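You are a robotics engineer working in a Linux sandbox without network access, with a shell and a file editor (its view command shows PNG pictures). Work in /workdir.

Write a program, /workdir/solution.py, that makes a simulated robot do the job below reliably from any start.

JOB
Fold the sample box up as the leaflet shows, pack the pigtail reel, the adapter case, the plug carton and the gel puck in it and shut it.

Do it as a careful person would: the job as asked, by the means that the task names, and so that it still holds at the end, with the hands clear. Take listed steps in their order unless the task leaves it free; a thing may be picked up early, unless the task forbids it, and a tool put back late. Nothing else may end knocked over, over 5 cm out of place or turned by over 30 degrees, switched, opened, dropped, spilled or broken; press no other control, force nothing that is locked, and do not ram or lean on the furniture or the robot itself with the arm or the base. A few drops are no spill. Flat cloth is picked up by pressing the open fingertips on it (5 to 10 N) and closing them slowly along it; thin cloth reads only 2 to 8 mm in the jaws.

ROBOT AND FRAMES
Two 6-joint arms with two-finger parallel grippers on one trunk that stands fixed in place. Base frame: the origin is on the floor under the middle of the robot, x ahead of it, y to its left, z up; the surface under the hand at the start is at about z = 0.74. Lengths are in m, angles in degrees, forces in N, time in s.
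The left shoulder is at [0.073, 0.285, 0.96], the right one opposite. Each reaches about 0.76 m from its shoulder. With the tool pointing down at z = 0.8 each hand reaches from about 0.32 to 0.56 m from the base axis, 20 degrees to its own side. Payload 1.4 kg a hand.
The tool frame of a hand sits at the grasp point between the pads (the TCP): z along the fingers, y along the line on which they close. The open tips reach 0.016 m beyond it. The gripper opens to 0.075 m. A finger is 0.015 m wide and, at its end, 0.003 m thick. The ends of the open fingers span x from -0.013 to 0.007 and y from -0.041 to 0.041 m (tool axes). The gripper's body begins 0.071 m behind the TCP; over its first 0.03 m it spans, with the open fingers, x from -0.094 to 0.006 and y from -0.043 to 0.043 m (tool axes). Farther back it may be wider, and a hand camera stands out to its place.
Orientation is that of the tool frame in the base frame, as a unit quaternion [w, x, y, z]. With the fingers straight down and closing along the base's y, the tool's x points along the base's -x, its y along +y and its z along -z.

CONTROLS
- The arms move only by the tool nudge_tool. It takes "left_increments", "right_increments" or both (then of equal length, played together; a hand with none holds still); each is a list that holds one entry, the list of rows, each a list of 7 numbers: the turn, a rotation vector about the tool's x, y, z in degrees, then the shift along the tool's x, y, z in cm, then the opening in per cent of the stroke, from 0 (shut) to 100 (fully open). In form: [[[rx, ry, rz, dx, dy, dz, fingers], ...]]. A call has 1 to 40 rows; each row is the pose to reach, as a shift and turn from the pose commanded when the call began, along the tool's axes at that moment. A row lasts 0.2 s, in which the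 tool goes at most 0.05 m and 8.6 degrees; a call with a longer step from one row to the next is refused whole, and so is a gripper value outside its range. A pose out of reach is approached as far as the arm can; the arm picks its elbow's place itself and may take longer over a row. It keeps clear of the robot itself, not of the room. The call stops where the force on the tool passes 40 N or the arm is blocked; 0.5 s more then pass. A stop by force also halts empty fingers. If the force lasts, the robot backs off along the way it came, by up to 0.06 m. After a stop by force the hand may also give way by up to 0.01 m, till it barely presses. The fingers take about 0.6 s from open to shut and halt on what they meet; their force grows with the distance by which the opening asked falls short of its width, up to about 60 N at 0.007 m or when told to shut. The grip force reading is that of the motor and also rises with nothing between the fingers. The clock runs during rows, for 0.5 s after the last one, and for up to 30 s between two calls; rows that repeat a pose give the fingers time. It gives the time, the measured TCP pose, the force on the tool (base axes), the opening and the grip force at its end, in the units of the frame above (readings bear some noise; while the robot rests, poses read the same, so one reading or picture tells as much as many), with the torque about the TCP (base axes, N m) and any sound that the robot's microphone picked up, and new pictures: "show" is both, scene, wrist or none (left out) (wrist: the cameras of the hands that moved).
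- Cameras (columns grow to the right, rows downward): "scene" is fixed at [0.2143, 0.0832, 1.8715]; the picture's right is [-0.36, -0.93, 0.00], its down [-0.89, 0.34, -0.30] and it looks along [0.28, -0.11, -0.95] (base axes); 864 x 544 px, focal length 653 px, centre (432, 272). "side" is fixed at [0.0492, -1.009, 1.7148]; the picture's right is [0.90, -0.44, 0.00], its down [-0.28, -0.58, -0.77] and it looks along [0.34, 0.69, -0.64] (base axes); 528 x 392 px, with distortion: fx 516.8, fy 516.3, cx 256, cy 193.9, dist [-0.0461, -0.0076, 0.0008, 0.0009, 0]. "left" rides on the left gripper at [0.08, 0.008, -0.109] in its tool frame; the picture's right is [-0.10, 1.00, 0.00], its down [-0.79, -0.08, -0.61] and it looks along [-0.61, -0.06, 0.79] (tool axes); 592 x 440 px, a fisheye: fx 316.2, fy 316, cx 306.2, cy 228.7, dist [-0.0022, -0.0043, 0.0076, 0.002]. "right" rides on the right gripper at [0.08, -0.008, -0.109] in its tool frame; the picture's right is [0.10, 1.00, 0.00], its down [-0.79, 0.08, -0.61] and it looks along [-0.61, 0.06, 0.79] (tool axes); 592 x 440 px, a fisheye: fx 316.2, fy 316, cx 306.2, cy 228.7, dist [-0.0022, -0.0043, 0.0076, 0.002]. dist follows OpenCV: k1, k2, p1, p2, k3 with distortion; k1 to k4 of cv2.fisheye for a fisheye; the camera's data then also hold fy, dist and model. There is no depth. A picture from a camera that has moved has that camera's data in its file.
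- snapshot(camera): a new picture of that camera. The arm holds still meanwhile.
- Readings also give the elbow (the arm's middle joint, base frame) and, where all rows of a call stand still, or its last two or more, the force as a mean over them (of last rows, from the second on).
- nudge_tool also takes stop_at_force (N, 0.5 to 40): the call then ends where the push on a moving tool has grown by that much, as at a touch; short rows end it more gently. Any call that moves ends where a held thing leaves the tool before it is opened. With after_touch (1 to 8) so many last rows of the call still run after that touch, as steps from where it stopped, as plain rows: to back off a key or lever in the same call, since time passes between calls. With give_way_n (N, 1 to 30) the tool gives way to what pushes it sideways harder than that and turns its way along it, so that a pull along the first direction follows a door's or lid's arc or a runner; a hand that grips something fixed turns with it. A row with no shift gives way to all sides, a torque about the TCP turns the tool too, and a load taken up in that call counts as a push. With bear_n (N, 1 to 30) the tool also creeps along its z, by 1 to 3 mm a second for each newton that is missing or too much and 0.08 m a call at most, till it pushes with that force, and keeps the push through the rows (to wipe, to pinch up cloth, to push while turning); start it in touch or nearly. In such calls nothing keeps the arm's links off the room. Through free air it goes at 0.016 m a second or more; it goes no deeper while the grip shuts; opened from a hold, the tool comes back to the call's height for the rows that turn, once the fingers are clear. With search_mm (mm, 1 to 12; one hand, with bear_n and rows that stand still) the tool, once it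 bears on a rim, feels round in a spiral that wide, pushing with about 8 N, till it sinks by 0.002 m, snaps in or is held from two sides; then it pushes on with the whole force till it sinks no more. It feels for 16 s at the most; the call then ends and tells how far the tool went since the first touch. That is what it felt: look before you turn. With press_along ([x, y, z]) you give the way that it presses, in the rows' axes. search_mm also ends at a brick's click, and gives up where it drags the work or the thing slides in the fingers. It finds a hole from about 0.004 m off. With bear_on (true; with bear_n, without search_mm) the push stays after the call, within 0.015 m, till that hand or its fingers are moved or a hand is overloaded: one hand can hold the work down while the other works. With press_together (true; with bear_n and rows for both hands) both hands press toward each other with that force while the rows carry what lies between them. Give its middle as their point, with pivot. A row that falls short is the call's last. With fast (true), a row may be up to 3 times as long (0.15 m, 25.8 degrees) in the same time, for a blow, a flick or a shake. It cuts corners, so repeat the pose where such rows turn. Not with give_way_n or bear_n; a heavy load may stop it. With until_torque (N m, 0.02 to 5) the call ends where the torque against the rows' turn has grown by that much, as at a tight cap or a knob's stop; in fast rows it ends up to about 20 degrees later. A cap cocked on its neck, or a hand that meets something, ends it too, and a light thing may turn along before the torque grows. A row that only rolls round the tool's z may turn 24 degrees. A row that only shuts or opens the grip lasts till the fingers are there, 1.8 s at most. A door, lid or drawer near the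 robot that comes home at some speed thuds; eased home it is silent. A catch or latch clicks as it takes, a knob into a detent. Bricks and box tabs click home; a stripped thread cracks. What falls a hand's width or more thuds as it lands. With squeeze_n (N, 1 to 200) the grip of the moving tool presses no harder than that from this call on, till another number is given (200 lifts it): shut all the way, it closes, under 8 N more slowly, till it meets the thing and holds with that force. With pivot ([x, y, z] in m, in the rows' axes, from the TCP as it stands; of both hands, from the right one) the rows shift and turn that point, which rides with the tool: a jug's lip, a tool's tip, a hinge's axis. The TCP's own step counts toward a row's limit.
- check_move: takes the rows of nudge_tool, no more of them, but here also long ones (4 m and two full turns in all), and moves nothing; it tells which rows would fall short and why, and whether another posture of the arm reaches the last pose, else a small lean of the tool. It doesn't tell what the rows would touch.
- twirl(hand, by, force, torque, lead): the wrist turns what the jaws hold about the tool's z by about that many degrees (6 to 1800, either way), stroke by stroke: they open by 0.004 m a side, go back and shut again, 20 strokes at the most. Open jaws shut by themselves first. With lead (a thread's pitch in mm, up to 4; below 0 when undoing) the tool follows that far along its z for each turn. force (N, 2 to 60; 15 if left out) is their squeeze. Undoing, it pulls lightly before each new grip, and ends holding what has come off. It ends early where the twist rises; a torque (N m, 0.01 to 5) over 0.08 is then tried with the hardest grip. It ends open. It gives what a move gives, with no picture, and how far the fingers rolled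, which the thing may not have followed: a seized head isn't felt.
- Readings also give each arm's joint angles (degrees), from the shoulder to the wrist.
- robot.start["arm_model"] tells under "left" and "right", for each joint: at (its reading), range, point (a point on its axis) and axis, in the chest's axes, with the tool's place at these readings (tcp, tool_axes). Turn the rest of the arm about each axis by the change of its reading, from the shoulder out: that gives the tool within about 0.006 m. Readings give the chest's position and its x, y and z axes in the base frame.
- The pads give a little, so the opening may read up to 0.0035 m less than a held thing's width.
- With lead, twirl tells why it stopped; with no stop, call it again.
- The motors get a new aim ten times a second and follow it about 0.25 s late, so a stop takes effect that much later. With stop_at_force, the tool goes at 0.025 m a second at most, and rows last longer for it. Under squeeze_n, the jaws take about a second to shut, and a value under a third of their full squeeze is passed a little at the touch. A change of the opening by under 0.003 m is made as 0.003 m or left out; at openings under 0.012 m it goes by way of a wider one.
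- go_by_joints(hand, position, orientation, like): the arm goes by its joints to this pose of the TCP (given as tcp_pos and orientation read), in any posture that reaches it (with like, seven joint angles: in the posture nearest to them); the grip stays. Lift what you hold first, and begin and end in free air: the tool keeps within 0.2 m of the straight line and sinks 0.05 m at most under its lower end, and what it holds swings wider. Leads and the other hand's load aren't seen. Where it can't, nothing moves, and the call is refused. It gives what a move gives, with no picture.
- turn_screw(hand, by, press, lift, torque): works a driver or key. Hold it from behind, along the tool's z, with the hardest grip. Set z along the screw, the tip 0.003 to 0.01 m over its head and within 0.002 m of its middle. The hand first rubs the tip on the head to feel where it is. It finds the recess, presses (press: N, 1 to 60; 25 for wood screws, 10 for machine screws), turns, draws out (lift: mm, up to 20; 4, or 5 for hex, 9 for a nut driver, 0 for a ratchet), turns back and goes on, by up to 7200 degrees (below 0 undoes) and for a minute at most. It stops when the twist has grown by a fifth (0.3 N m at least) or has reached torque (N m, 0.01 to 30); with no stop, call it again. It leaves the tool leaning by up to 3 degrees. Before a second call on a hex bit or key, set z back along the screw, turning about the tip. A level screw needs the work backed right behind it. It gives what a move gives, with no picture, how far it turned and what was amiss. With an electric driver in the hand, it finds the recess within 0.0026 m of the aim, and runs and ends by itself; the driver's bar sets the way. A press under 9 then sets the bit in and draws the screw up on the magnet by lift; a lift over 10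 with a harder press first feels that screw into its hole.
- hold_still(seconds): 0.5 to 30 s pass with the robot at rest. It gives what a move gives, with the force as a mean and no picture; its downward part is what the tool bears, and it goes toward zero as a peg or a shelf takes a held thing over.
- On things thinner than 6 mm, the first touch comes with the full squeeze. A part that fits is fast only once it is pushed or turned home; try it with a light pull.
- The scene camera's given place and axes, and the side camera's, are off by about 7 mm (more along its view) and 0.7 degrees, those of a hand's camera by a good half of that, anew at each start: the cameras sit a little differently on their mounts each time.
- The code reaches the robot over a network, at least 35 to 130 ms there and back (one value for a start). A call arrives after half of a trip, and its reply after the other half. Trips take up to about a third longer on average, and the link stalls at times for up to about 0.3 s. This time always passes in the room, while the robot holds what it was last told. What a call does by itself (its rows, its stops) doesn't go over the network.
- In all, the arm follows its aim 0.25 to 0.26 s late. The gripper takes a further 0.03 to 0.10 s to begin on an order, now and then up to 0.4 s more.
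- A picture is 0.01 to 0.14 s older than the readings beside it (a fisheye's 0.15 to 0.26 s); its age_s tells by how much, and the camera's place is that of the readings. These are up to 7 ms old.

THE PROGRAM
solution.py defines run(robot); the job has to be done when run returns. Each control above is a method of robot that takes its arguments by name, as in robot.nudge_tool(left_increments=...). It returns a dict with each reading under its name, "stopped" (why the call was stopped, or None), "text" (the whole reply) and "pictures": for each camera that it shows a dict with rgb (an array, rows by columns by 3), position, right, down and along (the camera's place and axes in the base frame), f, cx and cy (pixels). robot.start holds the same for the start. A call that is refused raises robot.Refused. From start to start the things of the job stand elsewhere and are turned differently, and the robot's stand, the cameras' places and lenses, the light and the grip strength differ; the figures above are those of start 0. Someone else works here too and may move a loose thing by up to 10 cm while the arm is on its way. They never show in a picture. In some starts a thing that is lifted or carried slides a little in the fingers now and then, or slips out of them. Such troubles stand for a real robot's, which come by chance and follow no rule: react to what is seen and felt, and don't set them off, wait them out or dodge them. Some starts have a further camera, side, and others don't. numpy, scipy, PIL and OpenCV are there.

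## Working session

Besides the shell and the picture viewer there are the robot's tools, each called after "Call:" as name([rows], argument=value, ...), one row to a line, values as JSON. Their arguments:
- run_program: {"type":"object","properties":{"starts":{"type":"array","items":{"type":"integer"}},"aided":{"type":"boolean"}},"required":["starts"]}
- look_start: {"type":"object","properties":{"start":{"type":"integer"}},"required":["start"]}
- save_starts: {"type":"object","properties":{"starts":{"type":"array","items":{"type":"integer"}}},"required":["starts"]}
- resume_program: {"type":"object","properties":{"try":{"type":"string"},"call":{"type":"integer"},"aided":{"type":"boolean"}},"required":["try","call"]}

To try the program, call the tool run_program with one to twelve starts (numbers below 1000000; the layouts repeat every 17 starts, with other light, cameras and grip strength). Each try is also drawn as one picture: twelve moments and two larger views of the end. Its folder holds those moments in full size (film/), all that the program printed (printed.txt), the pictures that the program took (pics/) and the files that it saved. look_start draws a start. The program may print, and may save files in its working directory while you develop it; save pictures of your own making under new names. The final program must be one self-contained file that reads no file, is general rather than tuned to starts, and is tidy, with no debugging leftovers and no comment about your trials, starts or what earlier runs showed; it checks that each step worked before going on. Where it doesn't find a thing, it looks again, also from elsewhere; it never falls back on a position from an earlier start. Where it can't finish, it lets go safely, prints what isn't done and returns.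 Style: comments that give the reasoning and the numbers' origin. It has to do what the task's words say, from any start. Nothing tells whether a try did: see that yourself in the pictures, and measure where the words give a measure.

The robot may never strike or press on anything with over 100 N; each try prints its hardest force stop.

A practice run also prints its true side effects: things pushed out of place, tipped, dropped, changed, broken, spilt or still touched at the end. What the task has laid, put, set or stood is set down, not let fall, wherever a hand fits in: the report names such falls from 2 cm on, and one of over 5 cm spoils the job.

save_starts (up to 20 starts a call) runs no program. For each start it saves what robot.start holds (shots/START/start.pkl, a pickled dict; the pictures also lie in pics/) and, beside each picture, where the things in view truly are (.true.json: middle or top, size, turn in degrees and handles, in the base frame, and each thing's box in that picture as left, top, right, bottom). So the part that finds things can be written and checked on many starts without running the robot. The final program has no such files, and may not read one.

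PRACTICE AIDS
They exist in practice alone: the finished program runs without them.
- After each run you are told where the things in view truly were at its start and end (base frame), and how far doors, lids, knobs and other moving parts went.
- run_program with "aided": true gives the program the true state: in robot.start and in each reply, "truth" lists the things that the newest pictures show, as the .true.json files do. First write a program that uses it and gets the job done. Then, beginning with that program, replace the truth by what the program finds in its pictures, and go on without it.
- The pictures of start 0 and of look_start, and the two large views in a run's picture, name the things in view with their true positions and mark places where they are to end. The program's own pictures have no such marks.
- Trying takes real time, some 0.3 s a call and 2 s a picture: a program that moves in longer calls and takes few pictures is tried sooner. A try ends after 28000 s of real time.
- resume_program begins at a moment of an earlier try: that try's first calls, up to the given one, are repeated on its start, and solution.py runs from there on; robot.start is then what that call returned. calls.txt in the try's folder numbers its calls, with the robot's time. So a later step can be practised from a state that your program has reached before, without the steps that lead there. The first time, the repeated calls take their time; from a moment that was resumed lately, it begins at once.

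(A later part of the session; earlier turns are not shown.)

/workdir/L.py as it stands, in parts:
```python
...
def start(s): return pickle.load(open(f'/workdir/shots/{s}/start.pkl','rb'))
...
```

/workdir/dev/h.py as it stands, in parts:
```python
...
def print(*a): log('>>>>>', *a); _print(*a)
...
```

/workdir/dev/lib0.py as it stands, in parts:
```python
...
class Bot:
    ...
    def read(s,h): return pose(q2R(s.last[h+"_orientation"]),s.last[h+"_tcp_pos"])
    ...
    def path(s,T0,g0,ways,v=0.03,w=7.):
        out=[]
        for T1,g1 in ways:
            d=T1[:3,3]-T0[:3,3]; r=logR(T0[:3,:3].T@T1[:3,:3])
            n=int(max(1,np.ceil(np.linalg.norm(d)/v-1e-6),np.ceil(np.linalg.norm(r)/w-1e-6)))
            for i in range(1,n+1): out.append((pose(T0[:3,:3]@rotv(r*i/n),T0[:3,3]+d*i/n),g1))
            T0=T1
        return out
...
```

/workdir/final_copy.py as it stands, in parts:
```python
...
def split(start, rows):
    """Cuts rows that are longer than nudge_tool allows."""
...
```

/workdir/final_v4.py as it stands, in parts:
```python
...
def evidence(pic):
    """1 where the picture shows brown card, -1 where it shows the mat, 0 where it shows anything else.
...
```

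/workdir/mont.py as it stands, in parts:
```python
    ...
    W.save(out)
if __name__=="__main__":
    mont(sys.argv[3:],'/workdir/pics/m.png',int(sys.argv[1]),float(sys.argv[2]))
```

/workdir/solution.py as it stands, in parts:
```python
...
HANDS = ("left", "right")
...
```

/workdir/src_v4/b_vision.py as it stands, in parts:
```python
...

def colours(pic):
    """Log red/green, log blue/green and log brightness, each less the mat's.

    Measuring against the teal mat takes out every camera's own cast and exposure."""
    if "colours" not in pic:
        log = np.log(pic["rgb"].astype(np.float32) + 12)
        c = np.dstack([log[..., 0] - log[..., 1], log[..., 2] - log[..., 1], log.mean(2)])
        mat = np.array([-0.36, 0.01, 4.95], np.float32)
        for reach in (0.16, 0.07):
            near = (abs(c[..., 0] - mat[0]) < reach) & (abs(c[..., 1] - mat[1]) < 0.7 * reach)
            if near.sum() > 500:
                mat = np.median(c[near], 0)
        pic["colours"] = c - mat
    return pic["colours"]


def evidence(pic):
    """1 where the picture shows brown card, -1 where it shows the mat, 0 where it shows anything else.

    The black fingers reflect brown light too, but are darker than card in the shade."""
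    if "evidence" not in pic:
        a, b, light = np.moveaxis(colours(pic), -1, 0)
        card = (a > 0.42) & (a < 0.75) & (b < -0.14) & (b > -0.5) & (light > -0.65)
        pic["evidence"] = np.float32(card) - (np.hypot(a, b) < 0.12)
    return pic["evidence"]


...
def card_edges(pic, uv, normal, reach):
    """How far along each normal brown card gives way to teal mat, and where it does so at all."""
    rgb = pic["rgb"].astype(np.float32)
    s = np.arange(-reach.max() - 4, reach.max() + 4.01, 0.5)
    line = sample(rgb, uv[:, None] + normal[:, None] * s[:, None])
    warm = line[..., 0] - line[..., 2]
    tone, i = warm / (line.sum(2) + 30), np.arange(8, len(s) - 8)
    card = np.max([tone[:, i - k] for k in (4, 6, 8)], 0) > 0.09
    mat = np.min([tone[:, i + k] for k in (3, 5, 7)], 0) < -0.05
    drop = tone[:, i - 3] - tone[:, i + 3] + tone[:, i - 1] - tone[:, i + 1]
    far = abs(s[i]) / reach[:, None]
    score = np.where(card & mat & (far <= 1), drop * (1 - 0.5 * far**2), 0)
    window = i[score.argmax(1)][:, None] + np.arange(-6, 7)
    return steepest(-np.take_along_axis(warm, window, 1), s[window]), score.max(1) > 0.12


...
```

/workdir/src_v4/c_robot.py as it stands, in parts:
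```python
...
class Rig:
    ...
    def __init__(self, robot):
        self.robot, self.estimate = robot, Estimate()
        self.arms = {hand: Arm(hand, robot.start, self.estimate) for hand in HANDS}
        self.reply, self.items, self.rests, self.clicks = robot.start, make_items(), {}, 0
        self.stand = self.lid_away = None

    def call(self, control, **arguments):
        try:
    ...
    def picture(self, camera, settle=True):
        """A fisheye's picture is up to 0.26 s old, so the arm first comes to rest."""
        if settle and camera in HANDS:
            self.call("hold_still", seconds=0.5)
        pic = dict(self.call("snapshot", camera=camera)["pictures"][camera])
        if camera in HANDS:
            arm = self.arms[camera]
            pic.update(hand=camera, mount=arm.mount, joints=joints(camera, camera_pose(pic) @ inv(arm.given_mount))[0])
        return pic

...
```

```bash
cd /workdir && ls runs/108_start224/pics/*.png | xargs -n1 basename | tr '\n' ' '; echo; tail -135 runs/108_start224/calls.txt | cut -c1-60 | paste - - - | head -60; sed -n 330,420p src/b_vision.py; cat dry.py | head -60
```

```text
000_left.png 000_right.png 000_scene.png 000_side.png 003_scene.png 005_left.png 006_right.png 007_scene.png 010_right.png 014_right.png 017_right.png 027_right.png 030_right.png 034_right.png 037_right.png 040_right.png 052_left.png 055_left.png 065_scene.png 067_left.png 068_right.png 073_left.png 076_left.png 078_right.png 082_right.png 085_right.png 095_scene.png 097_left.png 098_right.png 103_left.png 105_right.png 108_right.png 117_scene.png 119_left.png 120_right.png 123_left.png 128_right.png 135_right.png 139_right.png 142_right.png 152_right.png 156_right.png 168_scene.png 170_left.png 171_right.png 175_left.png 179_left.png 181_right.png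 193_scene.png 195_left.png 196_right.png 200_left.png 203_left.png 206_right.png 215_scene.png 217_left.png 218_right.png 221_left.png 226_right.png 238_scene.png 240_left.png 241_right.png 244_left.png 248_right.png 260_scene.png 262_left.png 263_right.png 
97 136.2 s nudge_tool	98 136.3 s snapshot	99 137.4 s hold_still
100 137.5 s snapshot	101 137.6 s snapshot	102 141.7 s nudge_tool
103 142.8 s hold_still	104 142.9 s snapshot	105 145.2 s nudge_tool
106 148.9 s nudge_tool	107 150.0 s hold_still	108 150.1 s snapshot
109 153.3 s nudge_tool	110 154.6 s nudge_tool	111 155.6 s nudge_tool
112 157.0 s nudge_tool	113 158.1 s hold_still	114 158.2 s snapshot
115 160.3 s nudge_tool	116 161.4 s hold_still	117 161.4 s snapshot
118 162.4 s nudge_tool	119 163.6 s hold_still	120 163.7 s snapshot
121 166.8 s nudge_tool	122 168.4 s nudge_tool	123 169.4 s nudge_tool
124 170.4 s nudge_tool	125 171.4 s nudge_tool	126 175.0 s hold_still
127 176.2 s nudge_tool	128 177.3 s hold_still	129 177.3 s snapshot
130 182.1 s nudge_tool	131 183.2 s hold_still	132 183.2 s snapshot
133 185.6 s nudge_tool	134 187.2 s nudge_tool	135 188.2 s nudge_tool
136 189.3 s nudge_tool	137 190.5 s nudge_tool	138 191.7 s nudge_tool
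139 192.9 s nudge_tool	140 194.1 s nudge_tool	141 196.9 s nudge_tool
142 199.9 s nudge_tool	143 200.0 s snapshot	144 201.1 s hold_still
145 201.2 s snapshot	146 201.2 s snapshot	147 204.9 s nudge_tool
148 208.0 s nudge_tool	149 209.1 s hold_still	150 209.2 s snapshot
151 210.1 s nudge_tool	152 211.2 s hold_still	153 211.3 s snapshot
154 212.5 s hold_still	155 212.6 s snapshot	156 214.3 s nudge_tool
157 215.9 s nudge_tool	158 216.9 s nudge_tool	159 218.1 s nudge_tool
160 219.1 s nudge_tool	161 220.3 s nudge_tool	162 221.5 s nudge_tool
163 222.7 s nudge_tool	164 224.9 s nudge_tool	165 227.5 s nudge_tool
166 227.6 s snapshot	167 228.7 s hold_still	168 228.8 s snapshot
169 228.9 s snapshot	170 232.3 s nudge_tool	171 235.6 s nudge_tool
172 236.6 s hold_still	173 236.7 s snapshot	174 237.7 s nudge_tool
175 238.7 s hold_still	176 238.8 s snapshot	177 240.1 s hold_still
178 240.1 s snapshot	179 242.3 s nudge_tool	180 243.6 s nudge_tool
181 244.8 s nudge_tool	182 245.8 s nudge_tool	183 247.3 s nudge_tool
184 250.0 s nudge_tool	185 252.8 s nudge_tool	186 252.8 s snapshot
187 253.9 s hold_still	188 254.0 s snapshot	189 254.1 s snapshot
190 258.0 s nudge_tool	191 259.1 s hold_still	192 259.2 s snapshot
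193 261.7 s nudge_tool	194 265.2 s nudge_tool	195 266.2 s hold_still
196 266.3 s snapshot	197 268.6 s nudge_tool	198 270.2 s nudge_tool
199 271.4 s nudge_tool	200 272.4 s nudge_tool	201 273.8 s nudge_tool
202 274.8 s nudge_tool	203 276.0 s nudge_tool	204 277.2 s nudge_tool
205 280.2 s nudge_tool	206 283.0 s nudge_tool	207 283.1 s snapshot
208 284.2 s hold_still	209 284.3 s snapshot	210 284.4 s snapshot
211 289.0 s nudge_tool	212 290.1 s hold_still	213 290.2 s snapshot
214 292.8 s nudge_tool	215 296.1 s nudge_tool	216 297.2 s hold_still
217 297.3 s snapshot	218 299.6 s nudge_tool	219 301.2 s nudge_tool
220 302.4 s nudge_tool	221 303.6 s nudge_tool	222 304.8 s nudge_tool
223 305.8 s nudge_tool	224 306.9 s nudge_tool	225 307.9 s nudge_tool
226 310.9 s nudge_tool	227 313.7 s nudge_tool	228 313.8 s snapshot
229 314.9 s hold_still	230 314.9 s snapshot	231 315.0 s snapshot
        def score(option):
            change = sum(abs(angle - now[crease]) for crease, angle in option.items())
            covers = [evidence(pic)[drawn(pic, C, {**now, **option}) > 0].sum() for pic, C in zip(pics, views)]
            return sum(covers) - 2 * change

        for crease, angle in max([{crease: now[crease] for crease in options[0]}, *options], key=score).items():
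            self.expect(crease, angle, 4)

    def agreement(self, pic, slack=0.004):
        """How many points of the box's outline have card within and mat beyond, and how many contradict it."""
        _, _, uv, normal, distance = silhouette(pic, self.view(pic), self.angles())
        if not len(uv):
            return 0, 0
        step = normal * np.maximum(3, slack * pic["f"] / distance)[:, None]
        within, beyond = sample(evidence(pic), np.array([uv - step, uv + step]))
        clear = sample(drawn(pic, self.view(pic), self.angles()), (uv + step)[None])[0] == 0
        return np.sum((within > 0) & (beyond < 0)), np.sum((within < 0) | clear & (beyond > 0))

    def explains(self, pic, slack=0.004):
        right, wrong = self.agreement(pic, slack)
        return wrong < 0.4 * right + 8

    def update(self, pic):
        """Fits the card's outline in a picture, unless too little of it is found."""
        def pixels(x):
            return project(pic, apply(inv(self.view(pic, x)), placed(frames(self.angles(x)), panel, P)))

        used = np.r_[np.r_[self.FIXED[pic["hand"]], self.PLAY[pic["hand"]]] if "hand" in pic else self.SCENE, 30:50]
        x, prior = self.x, np.linalg.inv(self.P)
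        for widest in (48, 32, 20, 12, 6, 3, 3):
            panel, P, uv, normal, distance = silhouette(pic, self.view(pic, x), self.angles(x))
            if len(uv) < 10:
                return
            J = np.zeros((len(uv), len(x)))
            for k in used:
                J[:, k] = ((pixels(x + 0.01 * (np.arange(len(x)) == k)) - uv) * normal).sum(1) / 0.01
            reach = np.clip(3 * np.sqrt((J @ self.P * J).sum(1)), 3, widest)
            offset, found = card_edges(pic, uv, normal, reach)
            # Half a pixel and 0.3 mm of model error; neighbours share theirs, so six points count as one.
            noise, step = np.hypot(0.5, 0.0003 * pic["f"] / distance), np.zeros(len(x))
            for t in np.linspace(1, 0, 5):
                scale = np.maximum(noise, reach / 8 * 4**t)
                weight = found / (1 + ((offset - J @ step) / scale) ** 2) / scale**2 / 6
                information = J.T @ (J * weight[:, None]) + prior
                step = np.linalg.solve(information, J.T @ (weight * offset) + prior @ (self.x - x))
            x = x + step
        if np.sum(found & (abs(offset - J @ step) < 2 * noise)) >= max(15, 0.5 * found.sum()):
            self.x, self.P = x, np.linalg.inv(information)


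# ---------------------------------------------------------------- finding things on the table

CELL = 0.002
GRID = np.stack(np.meshgrid(np.arange(0.05, 0.9, CELL), np.arange(-0.66, 0.66, CELL), indexing="ij"), -1)


def table_pixels(pic, camera, height):
    """The picture's pixel for each cell of the level plane at this height over the table."""
    P = apply(inv(camera), np.dstack([GRID, np.full(GRID.shape[:2], TABLE + height)]))
    uv = project(pic, P)
    uv[P[..., 2] < 0.3 * np.linalg.norm(P, axis=2)] = -9
    return uv


def large_patches(mask, area):
    """The places of the cells that belong to patches of at least this area."""
    _, labels, stats, _ = cv2.connectedComponentsWithStats(mask)
    return GRID[np.isin(labels, 1 + np.flatnonzero(stats[1:, cv2.CC_STAT_AREA] * CELL**2 > area))]


def find_mat(pics, cameras):
    """The mat's outline, as far as these pictures show it."""
    seen = np.any([sample(evidence(pic), table_pixels(pic, camera, 0)) < 0 for pic, camera in zip(pics, cameras)], 0)
    return cv2.convexHull(np.float32(large_patches(cv2.erode(np.uint8(seen), np.ones((3, 3), np.uint8)), 0.01)))


def find_stand(pic, camera):
    """The places beyond the work that the leaflet's white stand covers in the picture from above."""
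    a, b, light = np.moveaxis(sample(colours(pic), table_pixels(pic, camera, 0)), -1, 0)
    white = (a > 0.15) & (a < 0.5) & (abs(b) < 0.2) & (light > -0.3) & (GRID[..., 0] > 0.53)
    return large_patches(cv2.morphologyEx(np.uint8(white), cv2.MORPH_OPEN, np.ones((4, 4), np.uint8)), 0.004)


def find_box(pic, camera, angles, near=None):
    """The box's rough pose from a picture that shows most of it, or None. The box may be known to be near a pose."""
    seen = np.pad(sample(evidence(pic), table_pixels(pic, camera, 0))[::2, ::2], 80)
    middle = np.array([0.42, 0, TABLE]) if near is None else near[:3, 3]
    far = np.maximum(0, np.linalg.norm(GRID[::2, ::2] - middle[:2], axis=2) - 0.15) * (near is not None)
    eye, best = camera[:3, 3] - middle, (0.35, None)
    for yaw in np.arange(-180, 180, 4) if near is None else yaw_of(near) + np.arange(-60, 61, 4):
        stamp = np.zeros((161, 161), np.float32)
# python3 dry.py : plays solution.py from resume.txt on a make-believe robot, to catch reach errors
import os,sys; os.makedirs('/tmp/dry',exist_ok=True); os.chdir('/tmp/dry'); open('log.txt','w').close()
exec(open('/workdir/solution.py').read())
def call(self,control,**a):
    self.n+=1
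    for h,arm in self.arms.items():
        arm.reading=tool_at(h,arm.aim); arm.gap_read=arm.gap or 0.0025
        if h+"_increments" in a:
            self.rows=getattr(self,"rows",0)+len(a[h+"_increments"][0])
    return dict(self.reply,stopped=None,text="")
DevRig.call=call; DevRig.picture=lambda self,*a:None; DevRig.look=lambda self,c:dict.fromkeys(PANELS,30)
DevRig.mark=lambda self,n:log("mark",n,self.n,self.rows)
_e=easiest
def easiest(hand,options,poses_of,cost=lambda o:0):
    try: r=_e(hand,options,poses_of,cost)
    except Trouble:
        b=max(options,key=lambda o:ease(hand,poses_of(o))); log("best",b,[(round(ease(hand,[T])),np.round(joints(hand,T)[0]).astype(int).tolist()) for T in poses_of(b)]); raise
    log("easiest",hand,r,round(ease(hand,poses_of(r)))); return r
exec(open('/workdir/dryx.py').read())
class R: start={"time":9}
run(R); print("".join(l for l in open('log.txt') if not l.startswith("["))[-3000:])
```

```bash
cd /workdir && python3 - <<'P'
import cv2,numpy as np
names="135_right 139_right 142_right 152_right 156_right 168_scene 181_right 206_right 248_right".split()
tiles=[]
for n in names:
    im=cv2.resize(cv2.imread(f'runs/108_start224/pics/{n}.png'),(444,330)); cv2.putText(im,n,(4,18),0,.6,(0,255,255),2); tiles.append(im)
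cv2.imwrite('pics/m224.png',np.vstack([np.hstack(tiles[i:i+3]) for i in (0,3,6)]))
P
```

```text
(no output)
```

View /workdir/pics/m224.png

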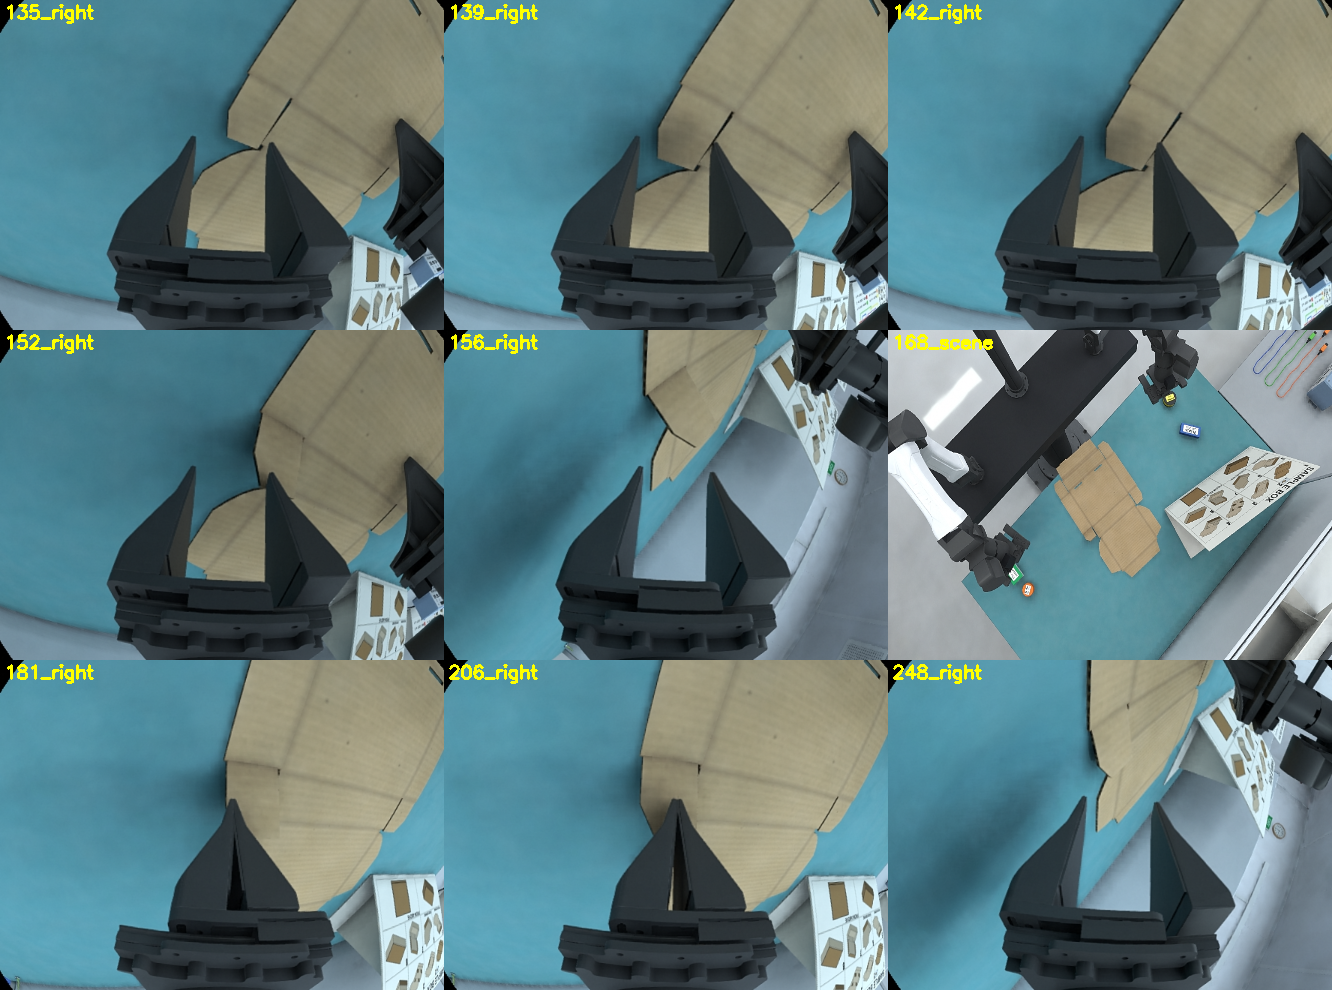

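```bash
cd /workdir && cat runs/108_start224/pics/156_right.json | head -c 700; echo; cat > /tmp/ev.py <<'P'
import sys,json,cv2,numpy as np
exec(open('/workdir/final_v4.py').read())
def load(run,n):
    p=json.load(open(f'/workdir/runs/{run}/pics/{n}.json')); p['rgb']=cv2.imread(f'/workdir/runs/{run}/pics/{n}.png')[...,::-1].copy(); return p
if __name__=="__main__":
    names="135_right 152_right 156_right 171_right 181_right 206_right 226_right 248_right 168_scene".split()
    tiles=[]
    for n in names:
        p=load('108_start224',n); e=evidence(p)
        log=np.log(p["rgb"].astype(np.float32)+12); c=np.dstack([log[...,0]-log[...,1],log[...,2]-log[...,1],log.mean(2)])
        print(n,(c-p['colours'])[0,0])
        im=np.dstack([(e<0)*200,(e==0)*60,(e>0)*255]).astype(np.uint8); im=cv2.resize(im,(400,297)); cv2.putText(im,n,(4,18),0,.6,(0,255,255),2); tiles.append(im)
    cv2.imwrite('/workdir/pics/e224.png',np.vstack([np.hstack(tiles[i:i+3]) for i in (0,3,6)]))
P
python3 /tmp/ev.py
```

```text
{"position": [0.3534, -0.2274, 0.8072], "right": [-0.0255, 0.6199, 0.7842], "down": [0.2864, -0.7471, 0.5999], "along": [0.9578, 0.2399, -0.1585], "f": 316.2, "cx": 306.2, "cy": 228.7, "fy": 316.0, "dist": [-0.0022, -0.0043, 0.0076, 0.002], "model": "fisheye", "age_s": 0.199}
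135_right [-0.526093    0.11423826  4.835188  ]
152_right [-0.52553177  0.11477518  4.764001  ]
156_right [-0.5280676   0.11778307  4.814524  ]
171_right [-0.5252662   0.11294031  5.0297966 ]
181_right [-0.5243263   0.11404753  4.9241586 ]
206_right [-0.5232482   0.11332893  4.9364676 ]
226_right [-0.52669907  0.11778307  4.8055763 ]
248_right [-0.526093    0.11778307  4.900763  ]
168_scene [-0.43762207  0.06453848  4.9395432 ]
```

View /workdir/pics/e224.png

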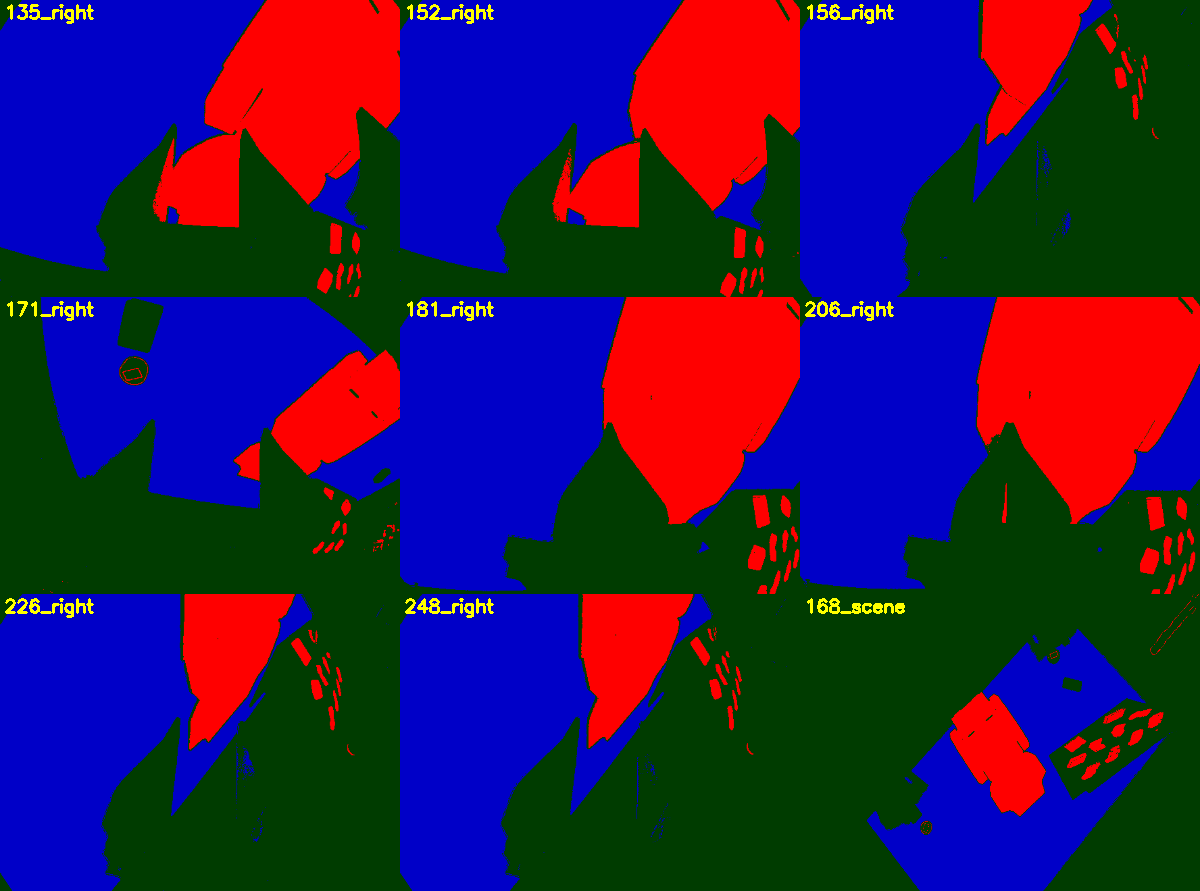

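```bash
cd /workdir && cat > /tmp/tone.py <<'P'
import sys,glob,os; sys.path.insert(0,'/tmp')
from ev import *
runs=sorted(glob.glob('/workdir/runs/10[78]_*')+glob.glob('/workdir/runs/093_*'))
for r in runs:
    out=[]
    for cam in ('left','right','scene'):
        fs=sorted(glob.glob(f'{r}/pics/*_{cam}.png')); fs=fs[len(fs)//8:len(fs)//2:max(1,len(fs)//20)]
        C=[];M=[];K=[]
        for f in fs:
            p=load(os.path.basename(r),os.path.basename(f)[:-4]); e=evidence(p); rgb=p['rgb'].astype(float); t=(rgb[...,0]-rgb[...,2])/(rgb.sum(2)+30)
            k=np.ones((5,5),np.uint8)
            C+=list(t[cv2.erode(np.uint8(e>0),k)>0][::50]); M+=list(t[cv2.erode(np.uint8(e<0),k)>0][::50])
            log=np.log(p["rgb"].astype(np.float32)+12); K.append((np.dstack([log[...,0]-log[...,1],log[...,2]-log[...,1],log.mean(2)])-p['colours'])[0,0])
        K=np.array(K)
        out.append(f"{cam[0]} card {np.percentile(C,5):.3f} {np.median(C):.3f} mat {np.median(M):.3f} cast {np.median(K[:,0]):.2f} {np.median(K[:,1]):.2f}")
    print(os.path.basename(r)[-3:],' | '.join(out))
P
python3 /tmp/tone.py
```

```text
204 l card 0.144 0.153 mat -0.124 cast -0.37 0.02 | r card 0.138 0.147 mat -0.129 cast -0.38 0.02 | s card 0.077 0.134 mat -0.142 cast -0.41 0.04
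205 l card 0.082 0.091 mat -0.182 cast -0.49 0.09 | r card 0.127 0.137 mat -0.137 cast -0.41 0.03 | s card 0.121 0.130 mat -0.144 cast -0.42 0.03
206 l card 0.116 0.125 mat -0.144 cast -0.43 0.03 | r card 0.117 0.127 mat -0.142 cast -0.42 0.03 | s card 0.113 0.126 mat -0.142 cast -0.43 0.02
207 l card 0.142 0.152 mat -0.128 cast -0.37 0.03 | r card 0.148 0.157 mat -0.121 cast -0.37 0.01 | s card 0.116 0.175 mat -0.104 cast -0.34 -0.02
208 l card 0.161 0.172 mat -0.102 cast -0.33 -0.01 | r card 0.157 0.171 mat -0.101 cast -0.32 -0.01 | s card 0.097 0.158 mat -0.115 cast -0.35 0.01
209 l card 0.134 0.144 mat -0.132 cast -0.39 0.03 | r card 0.142 0.152 mat -0.124 cast -0.37 0.02 | s card 0.063 0.124 mat -0.153 cast -0.41 0.07
210 l card 0.158 0.168 mat -0.100 cast -0.33 -0.01 | r card 0.125 0.138 mat -0.130 cast -0.39 0.03 | s card 0.107 0.165 mat -0.110 cast -0.35 -0.01
211 l card 0.123 0.132 mat -0.140 cast -0.40 0.04 | r card 0.094 0.101 mat -0.164 cast -0.42 0.10 | s card 0.065 0.124 mat -0.148 cast -0.40 0.07
212 l card 0.164 0.173 mat -0.106 cast -0.33 0.01 | r card 0.127 0.136 mat -0.141 cast -0.40 0.05 | s card 0.078 0.134 mat -0.143 cast -0.40 0.05
213 l card 0.134 0.143 mat -0.133 cast -0.42 0.01 | r card 0.142 0.151 mat -0.126 cast -0.40 0.01 | s card 0.106 0.160 mat -0.119 cast -0.37 0.01
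214 l card 0.094 0.103 mat -0.163 cast -0.46 0.07 | r card 0.124 0.136 mat -0.132 cast -0.40 0.02 | s card 0.077 0.138 mat -0.133 cast -0.41 0.01
215 l card 0.108 0.117 mat -0.150 cast -0.44 0.05 | r card 0.088 0.097 mat -0.170 cast -0.47 0.07 | s card 0.069 0.125 mat -0.146 cast -0.42 0.04
216 l card 0.136 0.147 mat -0.132 cast -0.38 0.04 | r card 0.132 0.141 mat -0.136 cast -0.40 0.03 | s card 0.082 0.142 mat -0.136 cast -0.38 0.05
217 l card 0.139 0.149 mat -0.126 cast -0.39 0.01 | r card 0.145 0.156 mat -0.122 cast -0.39 0.00 | s card 0.091 0.153 mat -0.123 cast -0.39 0.00
218 l card 0.126 0.136 mat -0.132 cast -0.38 0.03 | r card 0.118 0.127 mat -0.138 cast -0.41 0.03 | s card 0.084 0.143 mat -0.126 cast -0.38 0.01
219 l card 0.122 0.133 mat -0.140 cast -0.40 0.04 | r card 0.102 0.110 mat -0.157 cast -0.43 0.07 | s card 0.059 0.117 mat -0.152 cast -0.43 0.06
220 l card 0.152 0.161 mat -0.114 cast -0.34 0.01 | r card 0.135 0.143 mat -0.131 cast -0.37 0.04 | s card 0.097 0.157 mat -0.116 cast -0.35 0.01
221 l card 0.159 0.168 mat -0.110 cast -0.38 -0.03 | r card 0.142 0.152 mat -0.127 cast -0.41 0.00 | s card 0.099 0.157 mat -0.121 cast -0.40 -0.01
222 l card 0.140 0.151 mat -0.126 cast -0.37 0.03 | r card 0.136 0.145 mat -0.133 cast -0.38 0.04 | s card 0.127 0.141 mat -0.138 cast -0.39 0.05
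223 l card 0.154 0.164 mat -0.116 cast -0.37 -0.01 | r card 0.166 0.174 mat -0.105 cast -0.36 -0.03 | s card 0.114 0.168 mat -0.109 cast -0.36 -0.02
224 l card 0.112 0.119 mat -0.153 cast -0.43 0.06 | r card 0.060 0.067 mat -0.199 cast -0.52 0.11 | s card 0.090 0.113 mat -0.158 cast -0.44 0.06
225 l card 0.132 0.141 mat -0.133 cast -0.40 0.03 | r card 0.128 0.144 mat -0.126 cast -0.37 0.02 | s card 0.085 0.143 mat -0.132 cast -0.39 0.03
226 l card 0.117 0.127 mat -0.151 cast -0.42 0.06 | r card 0.125 0.134 mat -0.138 cast -0.39 0.04 | s card 0.144 0.158 mat -0.116 cast -0.37 0.00
227 l card 0.135 0.145 mat -0.126 cast -0.38 0.02 | r card 0.143 0.156 mat -0.118 cast -0.37 0.00 | s card 0.083 0.137 mat -0.132 cast -0.41 0.01
228 l card 0.179 0.191 mat -0.089 cast -0.32 -0.04 | r card 0.131 0.143 mat -0.131 cast -0.41 0.01 | s card 0.091 0.152 mat -0.124 cast -0.40 -0.01
229 l card 0.105 0.114 mat -0.158 cast -0.46 0.05 | r card 0.151 0.161 mat -0.113 cast -0.36 0.00 | s card 0.097 0.151 mat -0.127 cast -0.38 0.02
330 l card 0.125 0.136 mat -0.138 cast -0.37 0.06 | r card 0.118 0.127 mat -0.139 cast -0.38 0.05 | s card 0.103 0.118 mat -0.150 cast -0.40 0.07
431 l card 0.127 0.138 mat -0.140 cast -0.41 0.04 | r card 0.144 0.155 mat -0.122 cast -0.39 0.00 | s card 0.093 0.154 mat -0.124 cast -0.36 0.03
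532 l card 0.148 0.159 mat -0.117 cast -0.36 0.00 | r card 0.136 0.148 mat -0.122 cast -0.38 0.01 | s card 0.076 0.132 mat -0.138 cast -0.39 0.05
```

```bash
cd /workdir && sed -n 420,535p src/b_vision.py; ls shots | wc -l
```

```text
        stamp = np.zeros((161, 161), np.float32)
        for name, F in frames(angles).items():
            P = apply(pose(turn(yaw * UP)) @ F, OUTLINES[name])
            P = eye + (P - eye) * eye[2] / np.maximum(eye[2] - P[:, 2:], 0.01)
            cv2.fillPoly(stamp, [np.int32(P[:, 1::-1] / (2 * CELL) + 80.5)], 1)
        share = cv2.matchTemplate(seen, stamp, cv2.TM_CCORR) / (stamp.sum() + 1)
        _, score, _, (j, i) = cv2.minMaxLoc(share - 4 * far)
        if score > best[0]:
            best = (score, on_table(*GRID[2 * i, 2 * j], yaw))
    return best[1]


# Bounds on log red/green, log blue/green and log brightness, each less the mat's, as read off pictures.
YELLOW = (0.2, -9, -9), (0.48, -0.42, 9)
DARK = (0.25, -0.12, -9), (0.46, 0.12, -0.3)
GREEN = (-9, -9, -9), (-0.12, -0.2, 9)
BLUE = (-9, 0.25, -9), (0.22, 9, 9)
ORANGE = (0.76, -9, -9), (9, -0.3, 9)


class Item:
    """A thing to pack: its size (no width: round), and the colours that it may show, with the area of each."""

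    def __init__(self, name, length, width, height, *looks):
        self.name, self.length, self.width, self.height = name, length, width or length, height
        self.round, self.looks = not width, looks
        ring = ([(cos(a), sin(a)) for a in range(0, 360, 10)] if self.round else [(1, 1), (-1, 1), (-1, -1), (1, -1)])
        self.corners = np.array([(x * length / 2, y * self.width / 2, z) for x, y in ring for z in (0, height)])
        self.pose = None  # where it was last seen or put
        self.packed = None  # its pose in the box, once it is in there
        self.lifted = False  # picked up, and not yet set down


def make_items():
    """In the order of packing, with sizes measured in pictures. Face down, the reel shows only its dark flange."""
    return [Item("pigtail reel", 0.054, 0, 0.020, (YELLOW, 10e-4), (DARK, 15e-4)),
            Item("adapter case", 0.068, 0.046, 0.020, (GREEN, 15e-4)),
            Item("plug carton", 0.080, 0.036, 0.019, (BLUE, 13e-4)),
            Item("gel puck", 0.042, 0, 0.018, (ORANGE, 9e-4))]


def item_outline(pic, item, P):
    """Points on the outline of an item at P in the camera's frame, their pixels and outward normals."""
    hull = cv2.convexHull(project(pic, apply(P, item.corners)).astype(np.float32), returnPoints=False)[:, 0]
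    points, along = [], []
    for a, b in zip(item.corners[hull], item.corners[np.roll(hull, -1)]):
        n = max(1, round(np.linalg.norm(b - a) / 0.005))
        points += [a + (b - a) * (i + 0.5) / n for i in range(n)]
        along += [unit(b - a)] * n
    points = np.array(points)
    uv = project(pic, apply(P, points))
    t = project(pic, apply(P, points + 0.001 * np.array(along))) - uv
    normal = np.c_[t[:, 1], -t[:, 0]] / (np.linalg.norm(t, axis=1)[:, None] + 1e-9)
    return points, uv, normal * np.sign(((uv - uv.mean(0)) * normal).sum(1))[:, None]


def fit_item(pic, camera, item, T):
    """Refines an item's pose from its outline against mat or card; gives it with the share of outline that fits."""
    c, card = cv2.GaussianBlur(colours(pic), (0, 0), 0.7)[..., :2], evidence(pic) > 0
    grounds = [np.zeros(2), np.median(c[card], 0)] if card.sum() > 3000 else [np.zeros(2)]
    contrast = np.float32(np.min([np.linalg.norm(c - ground, axis=2) for ground in grounds], 0))
    Ci, x = inv(camera), np.zeros(6)
    # Seen from close by, its size tells the item's height better than the arm's joints do.
    tilt, height = (2, 8) if "hand" in pic else (0.3, 1)
    spread = [tilt, tilt, 0.01 if item.round else 25, 20, 20, height]
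    pixels_per_mm = pic["f"] / np.linalg.norm(T[:3, 3] - camera[:3, 3]) / 1000
    for reach in np.maximum(np.array([14, 9, 5, 3, 2]) * pixels_per_mm, 2.5):
        points, uv, normal = item_outline(pic, item, Ci @ nudged(T, x))
        s = np.arange(-reach - 3, reach + 3.01, 0.5)
        line, i = sample(contrast, uv[:, None] + normal[:, None] * s[:, None], 9), np.arange(6, len(s) - 6)
        edge = (line[:, i - 4] > 0.2) & (line[:, i + 6] < 0.11)
        fall = np.minimum(line[:, i - 2], 0.32) - line[:, i + 2]
        score = np.where(edge, fall * (1 - 0.5 * (s[i] / reach) ** 2), 0)
        window, found = i[score.argmax(1)][:, None] + np.arange(-6, 4), score.max(1) > 0.04
        seen = uv + normal * steepest(-np.take_along_axis(line, window, 1), s[window])[:, None]

        def residual(x):
            return ((project(pic, apply(Ci @ nudged(T, x), points)) - seen) * normal).sum(1)

        x = solve(residual, x, spread, np.geomspace(reach / 2, max(0.8, reach / 6), 3), found)
    return nudged(T, x), np.mean(found & (abs(residual(x)) < max(2.0, 1.5 * pixels_per_mm)))


def patches(pic, camera, item, colour, area):
    """The cells and pixels of each patch of a colour, on the level of an item's top, that has about this area.

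    In a coarse picture the label cuts the colour in two, so pieces within the item's length count as one."""
    pixels = table_pixels(pic, camera, item.height)
    mask = cv2.inRange(sample(colours(pic), pixels), *colour)
    mask = cv2.morphologyEx(mask, cv2.MORPH_CLOSE, np.ones((7, 7), np.uint8))
    _, labels, stats, middles = cv2.connectedComponentsWithStats(mask)
    sizes = stats[:, cv2.CC_STAT_AREA] * CELL**2 / area
    pieces = np.flatnonzero((sizes > 0.06) & (sizes < 3.5))
    groups = {tuple(pieces[np.linalg.norm(middles[pieces] - middles[k], axis=1) * CELL < item.length]) for k in pieces}
    masks = [np.isin(labels, group) for group in sorted(groups) if 0.2 < sizes[list(group)].sum() < 3.5]
    return [(GRID[mask], pixels[mask]) for mask in masks]


def find_item(pic, camera, item):
    """Looks for an item lying anywhere in the picture; its pose, or None where less than 45 % of its outline fits.

    That outline has to enclose most of the patch, since the blurred edge of green on brown looks yellow, too."""
    def encloses(T, pixels):
        hull = cv2.convexHull(np.float32(project(pic, apply(inv(camera) @ T, item.corners))))[:, 0]
        return inside(hull, pixels).mean() > 0.6

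    for look in item.looks:
        fits = []
        for cells, pixels in patches(pic, camera, item, *look):
            long = np.linalg.eigh(np.cov(cells.T))[1][:, 1]
            yaws = np.degrees(np.arctan2(long[1], long[0])) + np.array([0] if item.round else [0, 60, -60])
            trials = [fit_item(pic, camera, item, on_table(*cells.mean(0), yaw)) for yaw in yaws]
            fits += [(T, share) for T, share in trials if share > 0.45 and encloses(T, pixels)]
        if fits:
            return max(fits, key=lambda fit: fit[1])[0]
    return None
17
```

Call:
save_starts(starts=[1000,1001,1002,1003,1004,1005,1006,1007,1008,1009,1010,1011,1012,1013,1014,1015,1016,1017,1018,1019])

```text
shots/1000: start.pkl, pics/000_scene.true.json, pics/000_right.true.json, pics/000_left.true.json, pics/000_side.true.json
shots/1001: start.pkl, pics/000_scene.true.json, pics/000_right.true.json, pics/000_left.true.json, pics/000_side.true.json
shots/1002: start.pkl, pics/000_scene.true.json, pics/000_right.true.json, pics/000_left.true.json, pics/000_side.true.json
shots/1003: start.pkl, pics/000_scene.true.json, pics/000_right.true.json, pics/000_left.true.json, pics/000_side.true.json
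shots/1004: start.pkl, pics/000_scene.true.json, pics/000_right.true.json, pics/000_left.true.json, pics/000_side.true.json
shots/1005: start.pkl, pics/000_scene.true.json, pics/000_right.true.json, pics/000_left.true.json, pics/000_side.true.json
shots/1006: start.pkl, pics/000_scene.true.json, pics/000_right.true.json, pics/000_left.true.json, pics/000_side.true.json
shots/1007: start.pkl, pics/000_scene.true.json, pics/000_right.true.json, pics/000_left.true.json, pics/000_side.true.json
shots/1008: start.pkl, pics/000_scene.true.json, pics/000_right.true.json, pics/000_left.true.json, pics/000_side.true.json
shots/1009: start.pkl, pics/000_scene.true.json, pics/000_right.true.json, pics/000_left.true.json, pics/000_side.true.json
shots/1010: start.pkl, pics/000_scene.true.json, pics/000_right.true.json, pics/000_left.true.json, pics/000_side.true.json
shots/1011: start.pkl, pics/000_scene.true.json, pics/000_right.true.json, pics/000_left.true.json, pics/000_side.true.json
shots/1012: start.pkl, pics/000_scene.true.json, pics/000_right.true.json, pics/000_left.true.json, pics/000_side.true.json
shots/1013: start.pkl, pics/000_scene.true.json, pics/000_right.true.json, pics/000_left.true.json, pics/000_side.true.json
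shots/1014: start.pkl, pics/000_scene.true.json, pics/000_right.true.json, pics/000_left.true.json, pics/000_side.true.json
shots/1015: start.pkl, pics/000_scene.true.json, pics/000_right.true.json, pics/000_left.true.json, pics/000_side.true.json
shots/1016: start.pkl, pics/000_scene.true.json, pics/000_right.true.json, pics/000_left.true.json, pics/000_side.true.json
shots/1017: start.pkl, pics/000_scene.true.json, pics/000_right.true.json, pics/000_left.true.json, pics/000_side.true.json
shots/1018: start.pkl, pics/000_scene.true.json, pics/000_right.true.json, pics/000_left.true.json, pics/000_side.true.json
shots/1019: start.pkl, pics/000_scene.true.json, pics/000_right.true.json, pics/000_left.true.json, pics/000_side.true.json
```

```bash
cd /workdir && python3 - <<'P'
p='src/b_vision.py'; s=open(p).read()
a=s.index('def colours(pic):'); b=s.index('def evidence(pic):')
s=s[:a]+'''MAT = np.array([-0.39, 0.025, 4.95], np.float32)  # the teal mat's log colours, as a mean over many cameras


def log_colours(pic):
    """Log red/green, log blue/green and log brightness."""
    log = np.log(pic["rgb"].astype(np.float32) + 12)
    return np.dstack([log[..., 0] - log[..., 1], log[..., 2] - log[..., 1], log.mean(2)])


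def mat_colour(pic, guess=MAT, reaches=(0.2, 0.12, 0.07)):
    """The mat's log colours as this camera shows them. Its cast may be 0.15 off the mean, while grey is 0.37 off."""
    c = log_colours(pic)
    for reach in reaches:
        near = (abs(c[..., 0] - guess[0]) < reach) & (abs(c[..., 1] - guess[1]) < 0.7 * reach)
        if near.sum() > 500:
            guess = np.median(c[near], 0)
    return guess


def colours(pic):
    """The log colours less the mat's, which takes out every camera's own cast and exposure."""
    if "colours" not in pic:
        pic["colours"] = log_colours(pic) - pic["mat"]
    return pic["colours"]


'''+s[b:]
s=s.replace('''    rgb = pic["rgb"].astype(np.float32)
    s = np.arange(-reach.max() - 4''','''    red, blue, _ = np.exp(MAT - pic["mat"])  # the gains that undo the camera's cast
    rgb = (pic["rgb"].astype(np.float32) + 12) * np.float32([red, 1, blue]) - 12
    s = np.arange(-reach.max() - 4''')
open(p,'w').write(s)
p='src/c_robot.py'; s=open(p).read()
s=s.replace('''        self.stand = self.lid_away = None
''','''        self.stand = self.lid_away = None
        self.mats = {camera: mat_colour(robot.start["pictures"][camera]) for camera in ("scene", *HANDS)}
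''')
s=s.replace('''        pic = dict(self.call("snapshot", camera=camera)["pictures"][camera])
''','''        pic = dict(self.call("snapshot", camera=camera)["pictures"][camera])
        pic["mat"] = mat_colour(pic, self.mats[camera], [0.07])
''')
open(p,'w').write(s)
P
./mkfinal
cat > /tmp/cast.py <<'P'
import sys,json,cv2,numpy as np,glob,os
exec(open('/workdir/solution.py').read())
def load(d,n):
    p=json.load(open(f'{d}/pics/{n}.json')); p['rgb']=cv2.imread(f'{d}/pics/{n}.png')[...,::-1].copy(); return p
if __name__=="__main__":
    D={}
    for d in sorted(glob.glob('/workdir/runs/*_start*')):
        if os.path.exists(d+'/pics/000_scene.png') and not os.path.exists(d+'/ck_x'): D.setdefault(d.split('start')[-1],d)
    for d in glob.glob('/workdir/shots/*'): D[os.path.basename(d)]=d
    R=[]
    for k,d in D.items():
        for cam in ('scene','left','right'):
            try: p=load(d,'000_'+cam)
            except Exception as e: print(d,e); continue
            p['mat']=mat_colour(p); e=evidence(p); c=colours(p)
            card=cv2.erode(np.uint8((c[...,0]>.35)&(c[...,0]<.8)&(c[...,1]<-.1)&(c[...,2]>-.65)),np.ones((5,5),np.uint8))>0
            m=np.median(c[card],0) if card.sum()>500 else [np.nan]*3
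            R.append((int(k),cam=='scene',*p['mat'],(e<0).mean(),*m,(p['rgb'][card].max(1)>=254).mean() if card.any() else 0, np.std(c[e<0][:,0])))
    R=np.array(R); np.set_printoptions(precision=3,suppress=True,linewidth=200)
    print(len(R)); print("mat a b L, share, card a b L, clipped, noise")
    for sc in (1,0):
        S=R[R[:,1]==sc]
        for q in (0,2,50,98,100): print(sc,q,np.nanpercentile(S[:,2:],q,axis=0))
    for j in (2,3,4,10): print(j,[(int(r[0]),round(r[j],2)) for r in R[np.argsort(R[:,j])][np.r_[0:4,-4:0]]])
P
python3 /tmp/cast.py
```

```text
2256 solution.py
undefined []
255
mat a b L, share, card a b L, clipped, noise
1 0 [-0.479 -0.061  4.665  0.107  0.54  -0.311  0.058  0.     0.019]
1 2 [-0.459 -0.027  4.71   0.146  0.541 -0.308  0.089  0.     0.019]
1 50 [-0.388  0.021  4.878  0.255  0.551 -0.299  0.145  0.     0.022]
1 98 [-0.331  0.076  5.027  0.394  0.56  -0.282  0.204  0.003  0.026]
1 100 [-0.279  0.078  5.079  0.402  0.562 -0.281  0.209  0.011  0.027]
0 0 [-0.529 -0.063  4.694  0.263  0.514 -0.304  0.041  0.     0.019]
0 2 [-0.469 -0.045  4.832  0.271  0.52  -0.3    0.065  0.     0.02 ]
0 50 [-0.384  0.023  5.02   0.383  0.545 -0.283  0.139  0.     0.022]
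0 98 [-0.313  0.079  5.181  0.442  0.559 -0.272  0.239  0.1    0.025]
0 100 [-0.273  0.113  5.232  0.454  0.56  -0.271  0.274  0.463  0.027]
2 [(224, np.float64(-0.53)), (205, np.float64(-0.49)), (116, np.float64(-0.48)), (215, np.float64(-0.47)), (1014, np.float64(-0.31)), (111, np.float64(-0.28)), (114, np.float64(-0.28)), (16, np.float64(-0.27))]
3 [(16, np.float64(-0.06)), (114, np.float64(-0.06)), (8, np.float64(-0.06)), (1005, np.float64(-0.05)), (14, np.float64(0.08)), (205, np.float64(0.09)), (211, np.float64(0.1)), (224, np.float64(0.11))]
4 [(1015, np.float64(4.66)), (229, np.float64(4.69)), (105, np.float64(4.69)), (207, np.float64(4.72)), (5, np.float64(5.18)), (116, np.float64(5.19)), (1015, np.float64(5.22)), (208, np.float64(5.23))]
10 [(1012, np.float64(0.02)), (204, np.float64(0.02)), (210, np.float64(0.02)), (221, np.float64(0.02)), (1014, np.float64(0.03)), (5, np.float64(0.03)), (118, np.float64(0.03)), (228, np.float64(0.03))]
```

Call:
save_starts(starts=[1020,1021,1022,1023,1024,1025,1026,1027,1028,1029,1030,1031,1032,1033,1034,1035,1036,1037,1038,1039])

```text
shots/1020: start.pkl, pics/000_scene.true.json, pics/000_right.true.json, pics/000_left.true.json, pics/000_side.true.json
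shots/1021: start.pkl, pics/000_scene.true.json, pics/000_right.true.json, pics/000_left.true.json, pics/000_side.true.json
shots/1022: start.pkl, pics/000_scene.true.json, pics/000_right.true.json, pics/000_left.true.json, pics/000_side.true.json
shots/1023: start.pkl, pics/000_scene.true.json, pics/000_right.true.json, pics/000_left.true.json, pics/000_side.true.json
shots/1024: start.pkl, pics/000_scene.true.json, pics/000_right.true.json, pics/000_left.true.json, pics/000_side.true.json
shots/1025: start.pkl, pics/000_scene.true.json, pics/000_right.true.json, pics/000_left.true.json, pics/000_side.true.json
shots/1026: start.pkl, pics/000_scene.true.json, pics/000_right.true.json, pics/000_left.true.json, pics/000_side.true.json
shots/1027: start.pkl, pics/000_scene.true.json, pics/000_right.true.json, pics/000_left.true.json, pics/000_side.true.json
shots/1028: start.pkl, pics/000_scene.true.json, pics/000_right.true.json, pics/000_left.true.json, pics/000_side.true.json
shots/1029: start.pkl, pics/000_scene.true.json, pics/000_right.true.json, pics/000_left.true.json, pics/000_side.true.json
shots/1030: start.pkl, pics/000_scene.true.json, pics/000_right.true.json, pics/000_left.true.json, pics/000_side.true.json
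shots/1031: start.pkl, pics/000_scene.true.json, pics/000_right.true.json, pics/000_left.true.json, pics/000_side.true.json
shots/1032: start.pkl, pics/000_scene.true.json, pics/000_right.true.json, pics/000_left.true.json, pics/000_side.true.json
shots/1033: start.pkl, pics/000_scene.true.json, pics/000_right.true.json, pics/000_left.true.json, pics/000_side.true.json
shots/1034: start.pkl, pics/000_scene.true.json, pics/000_right.true.json, pics/000_left.true.json, pics/000_side.true.json
shots/1035: start.pkl, pics/000_scene.true.json, pics/000_right.true.json, pics/000_left.true.json, pics/000_side.true.json
shots/1036: start.pkl, pics/000_scene.true.json, pics/000_right.true.json, pics/000_left.true.json, pics/000_side.true.json
shots/1037: start.pkl, pics/000_scene.true.json, pics/000_right.true.json, pics/000_left.true.json, pics/000_side.true.json
shots/1038: start.pkl, pics/000_scene.true.json, pics/000_right.true.json, pics/000_left.true.json, pics/000_side.true.json
shots/1039: start.pkl, pics/000_scene.true.json, pics/000_right.true.json, pics/000_left.true.json, pics/000_side.true.json
```

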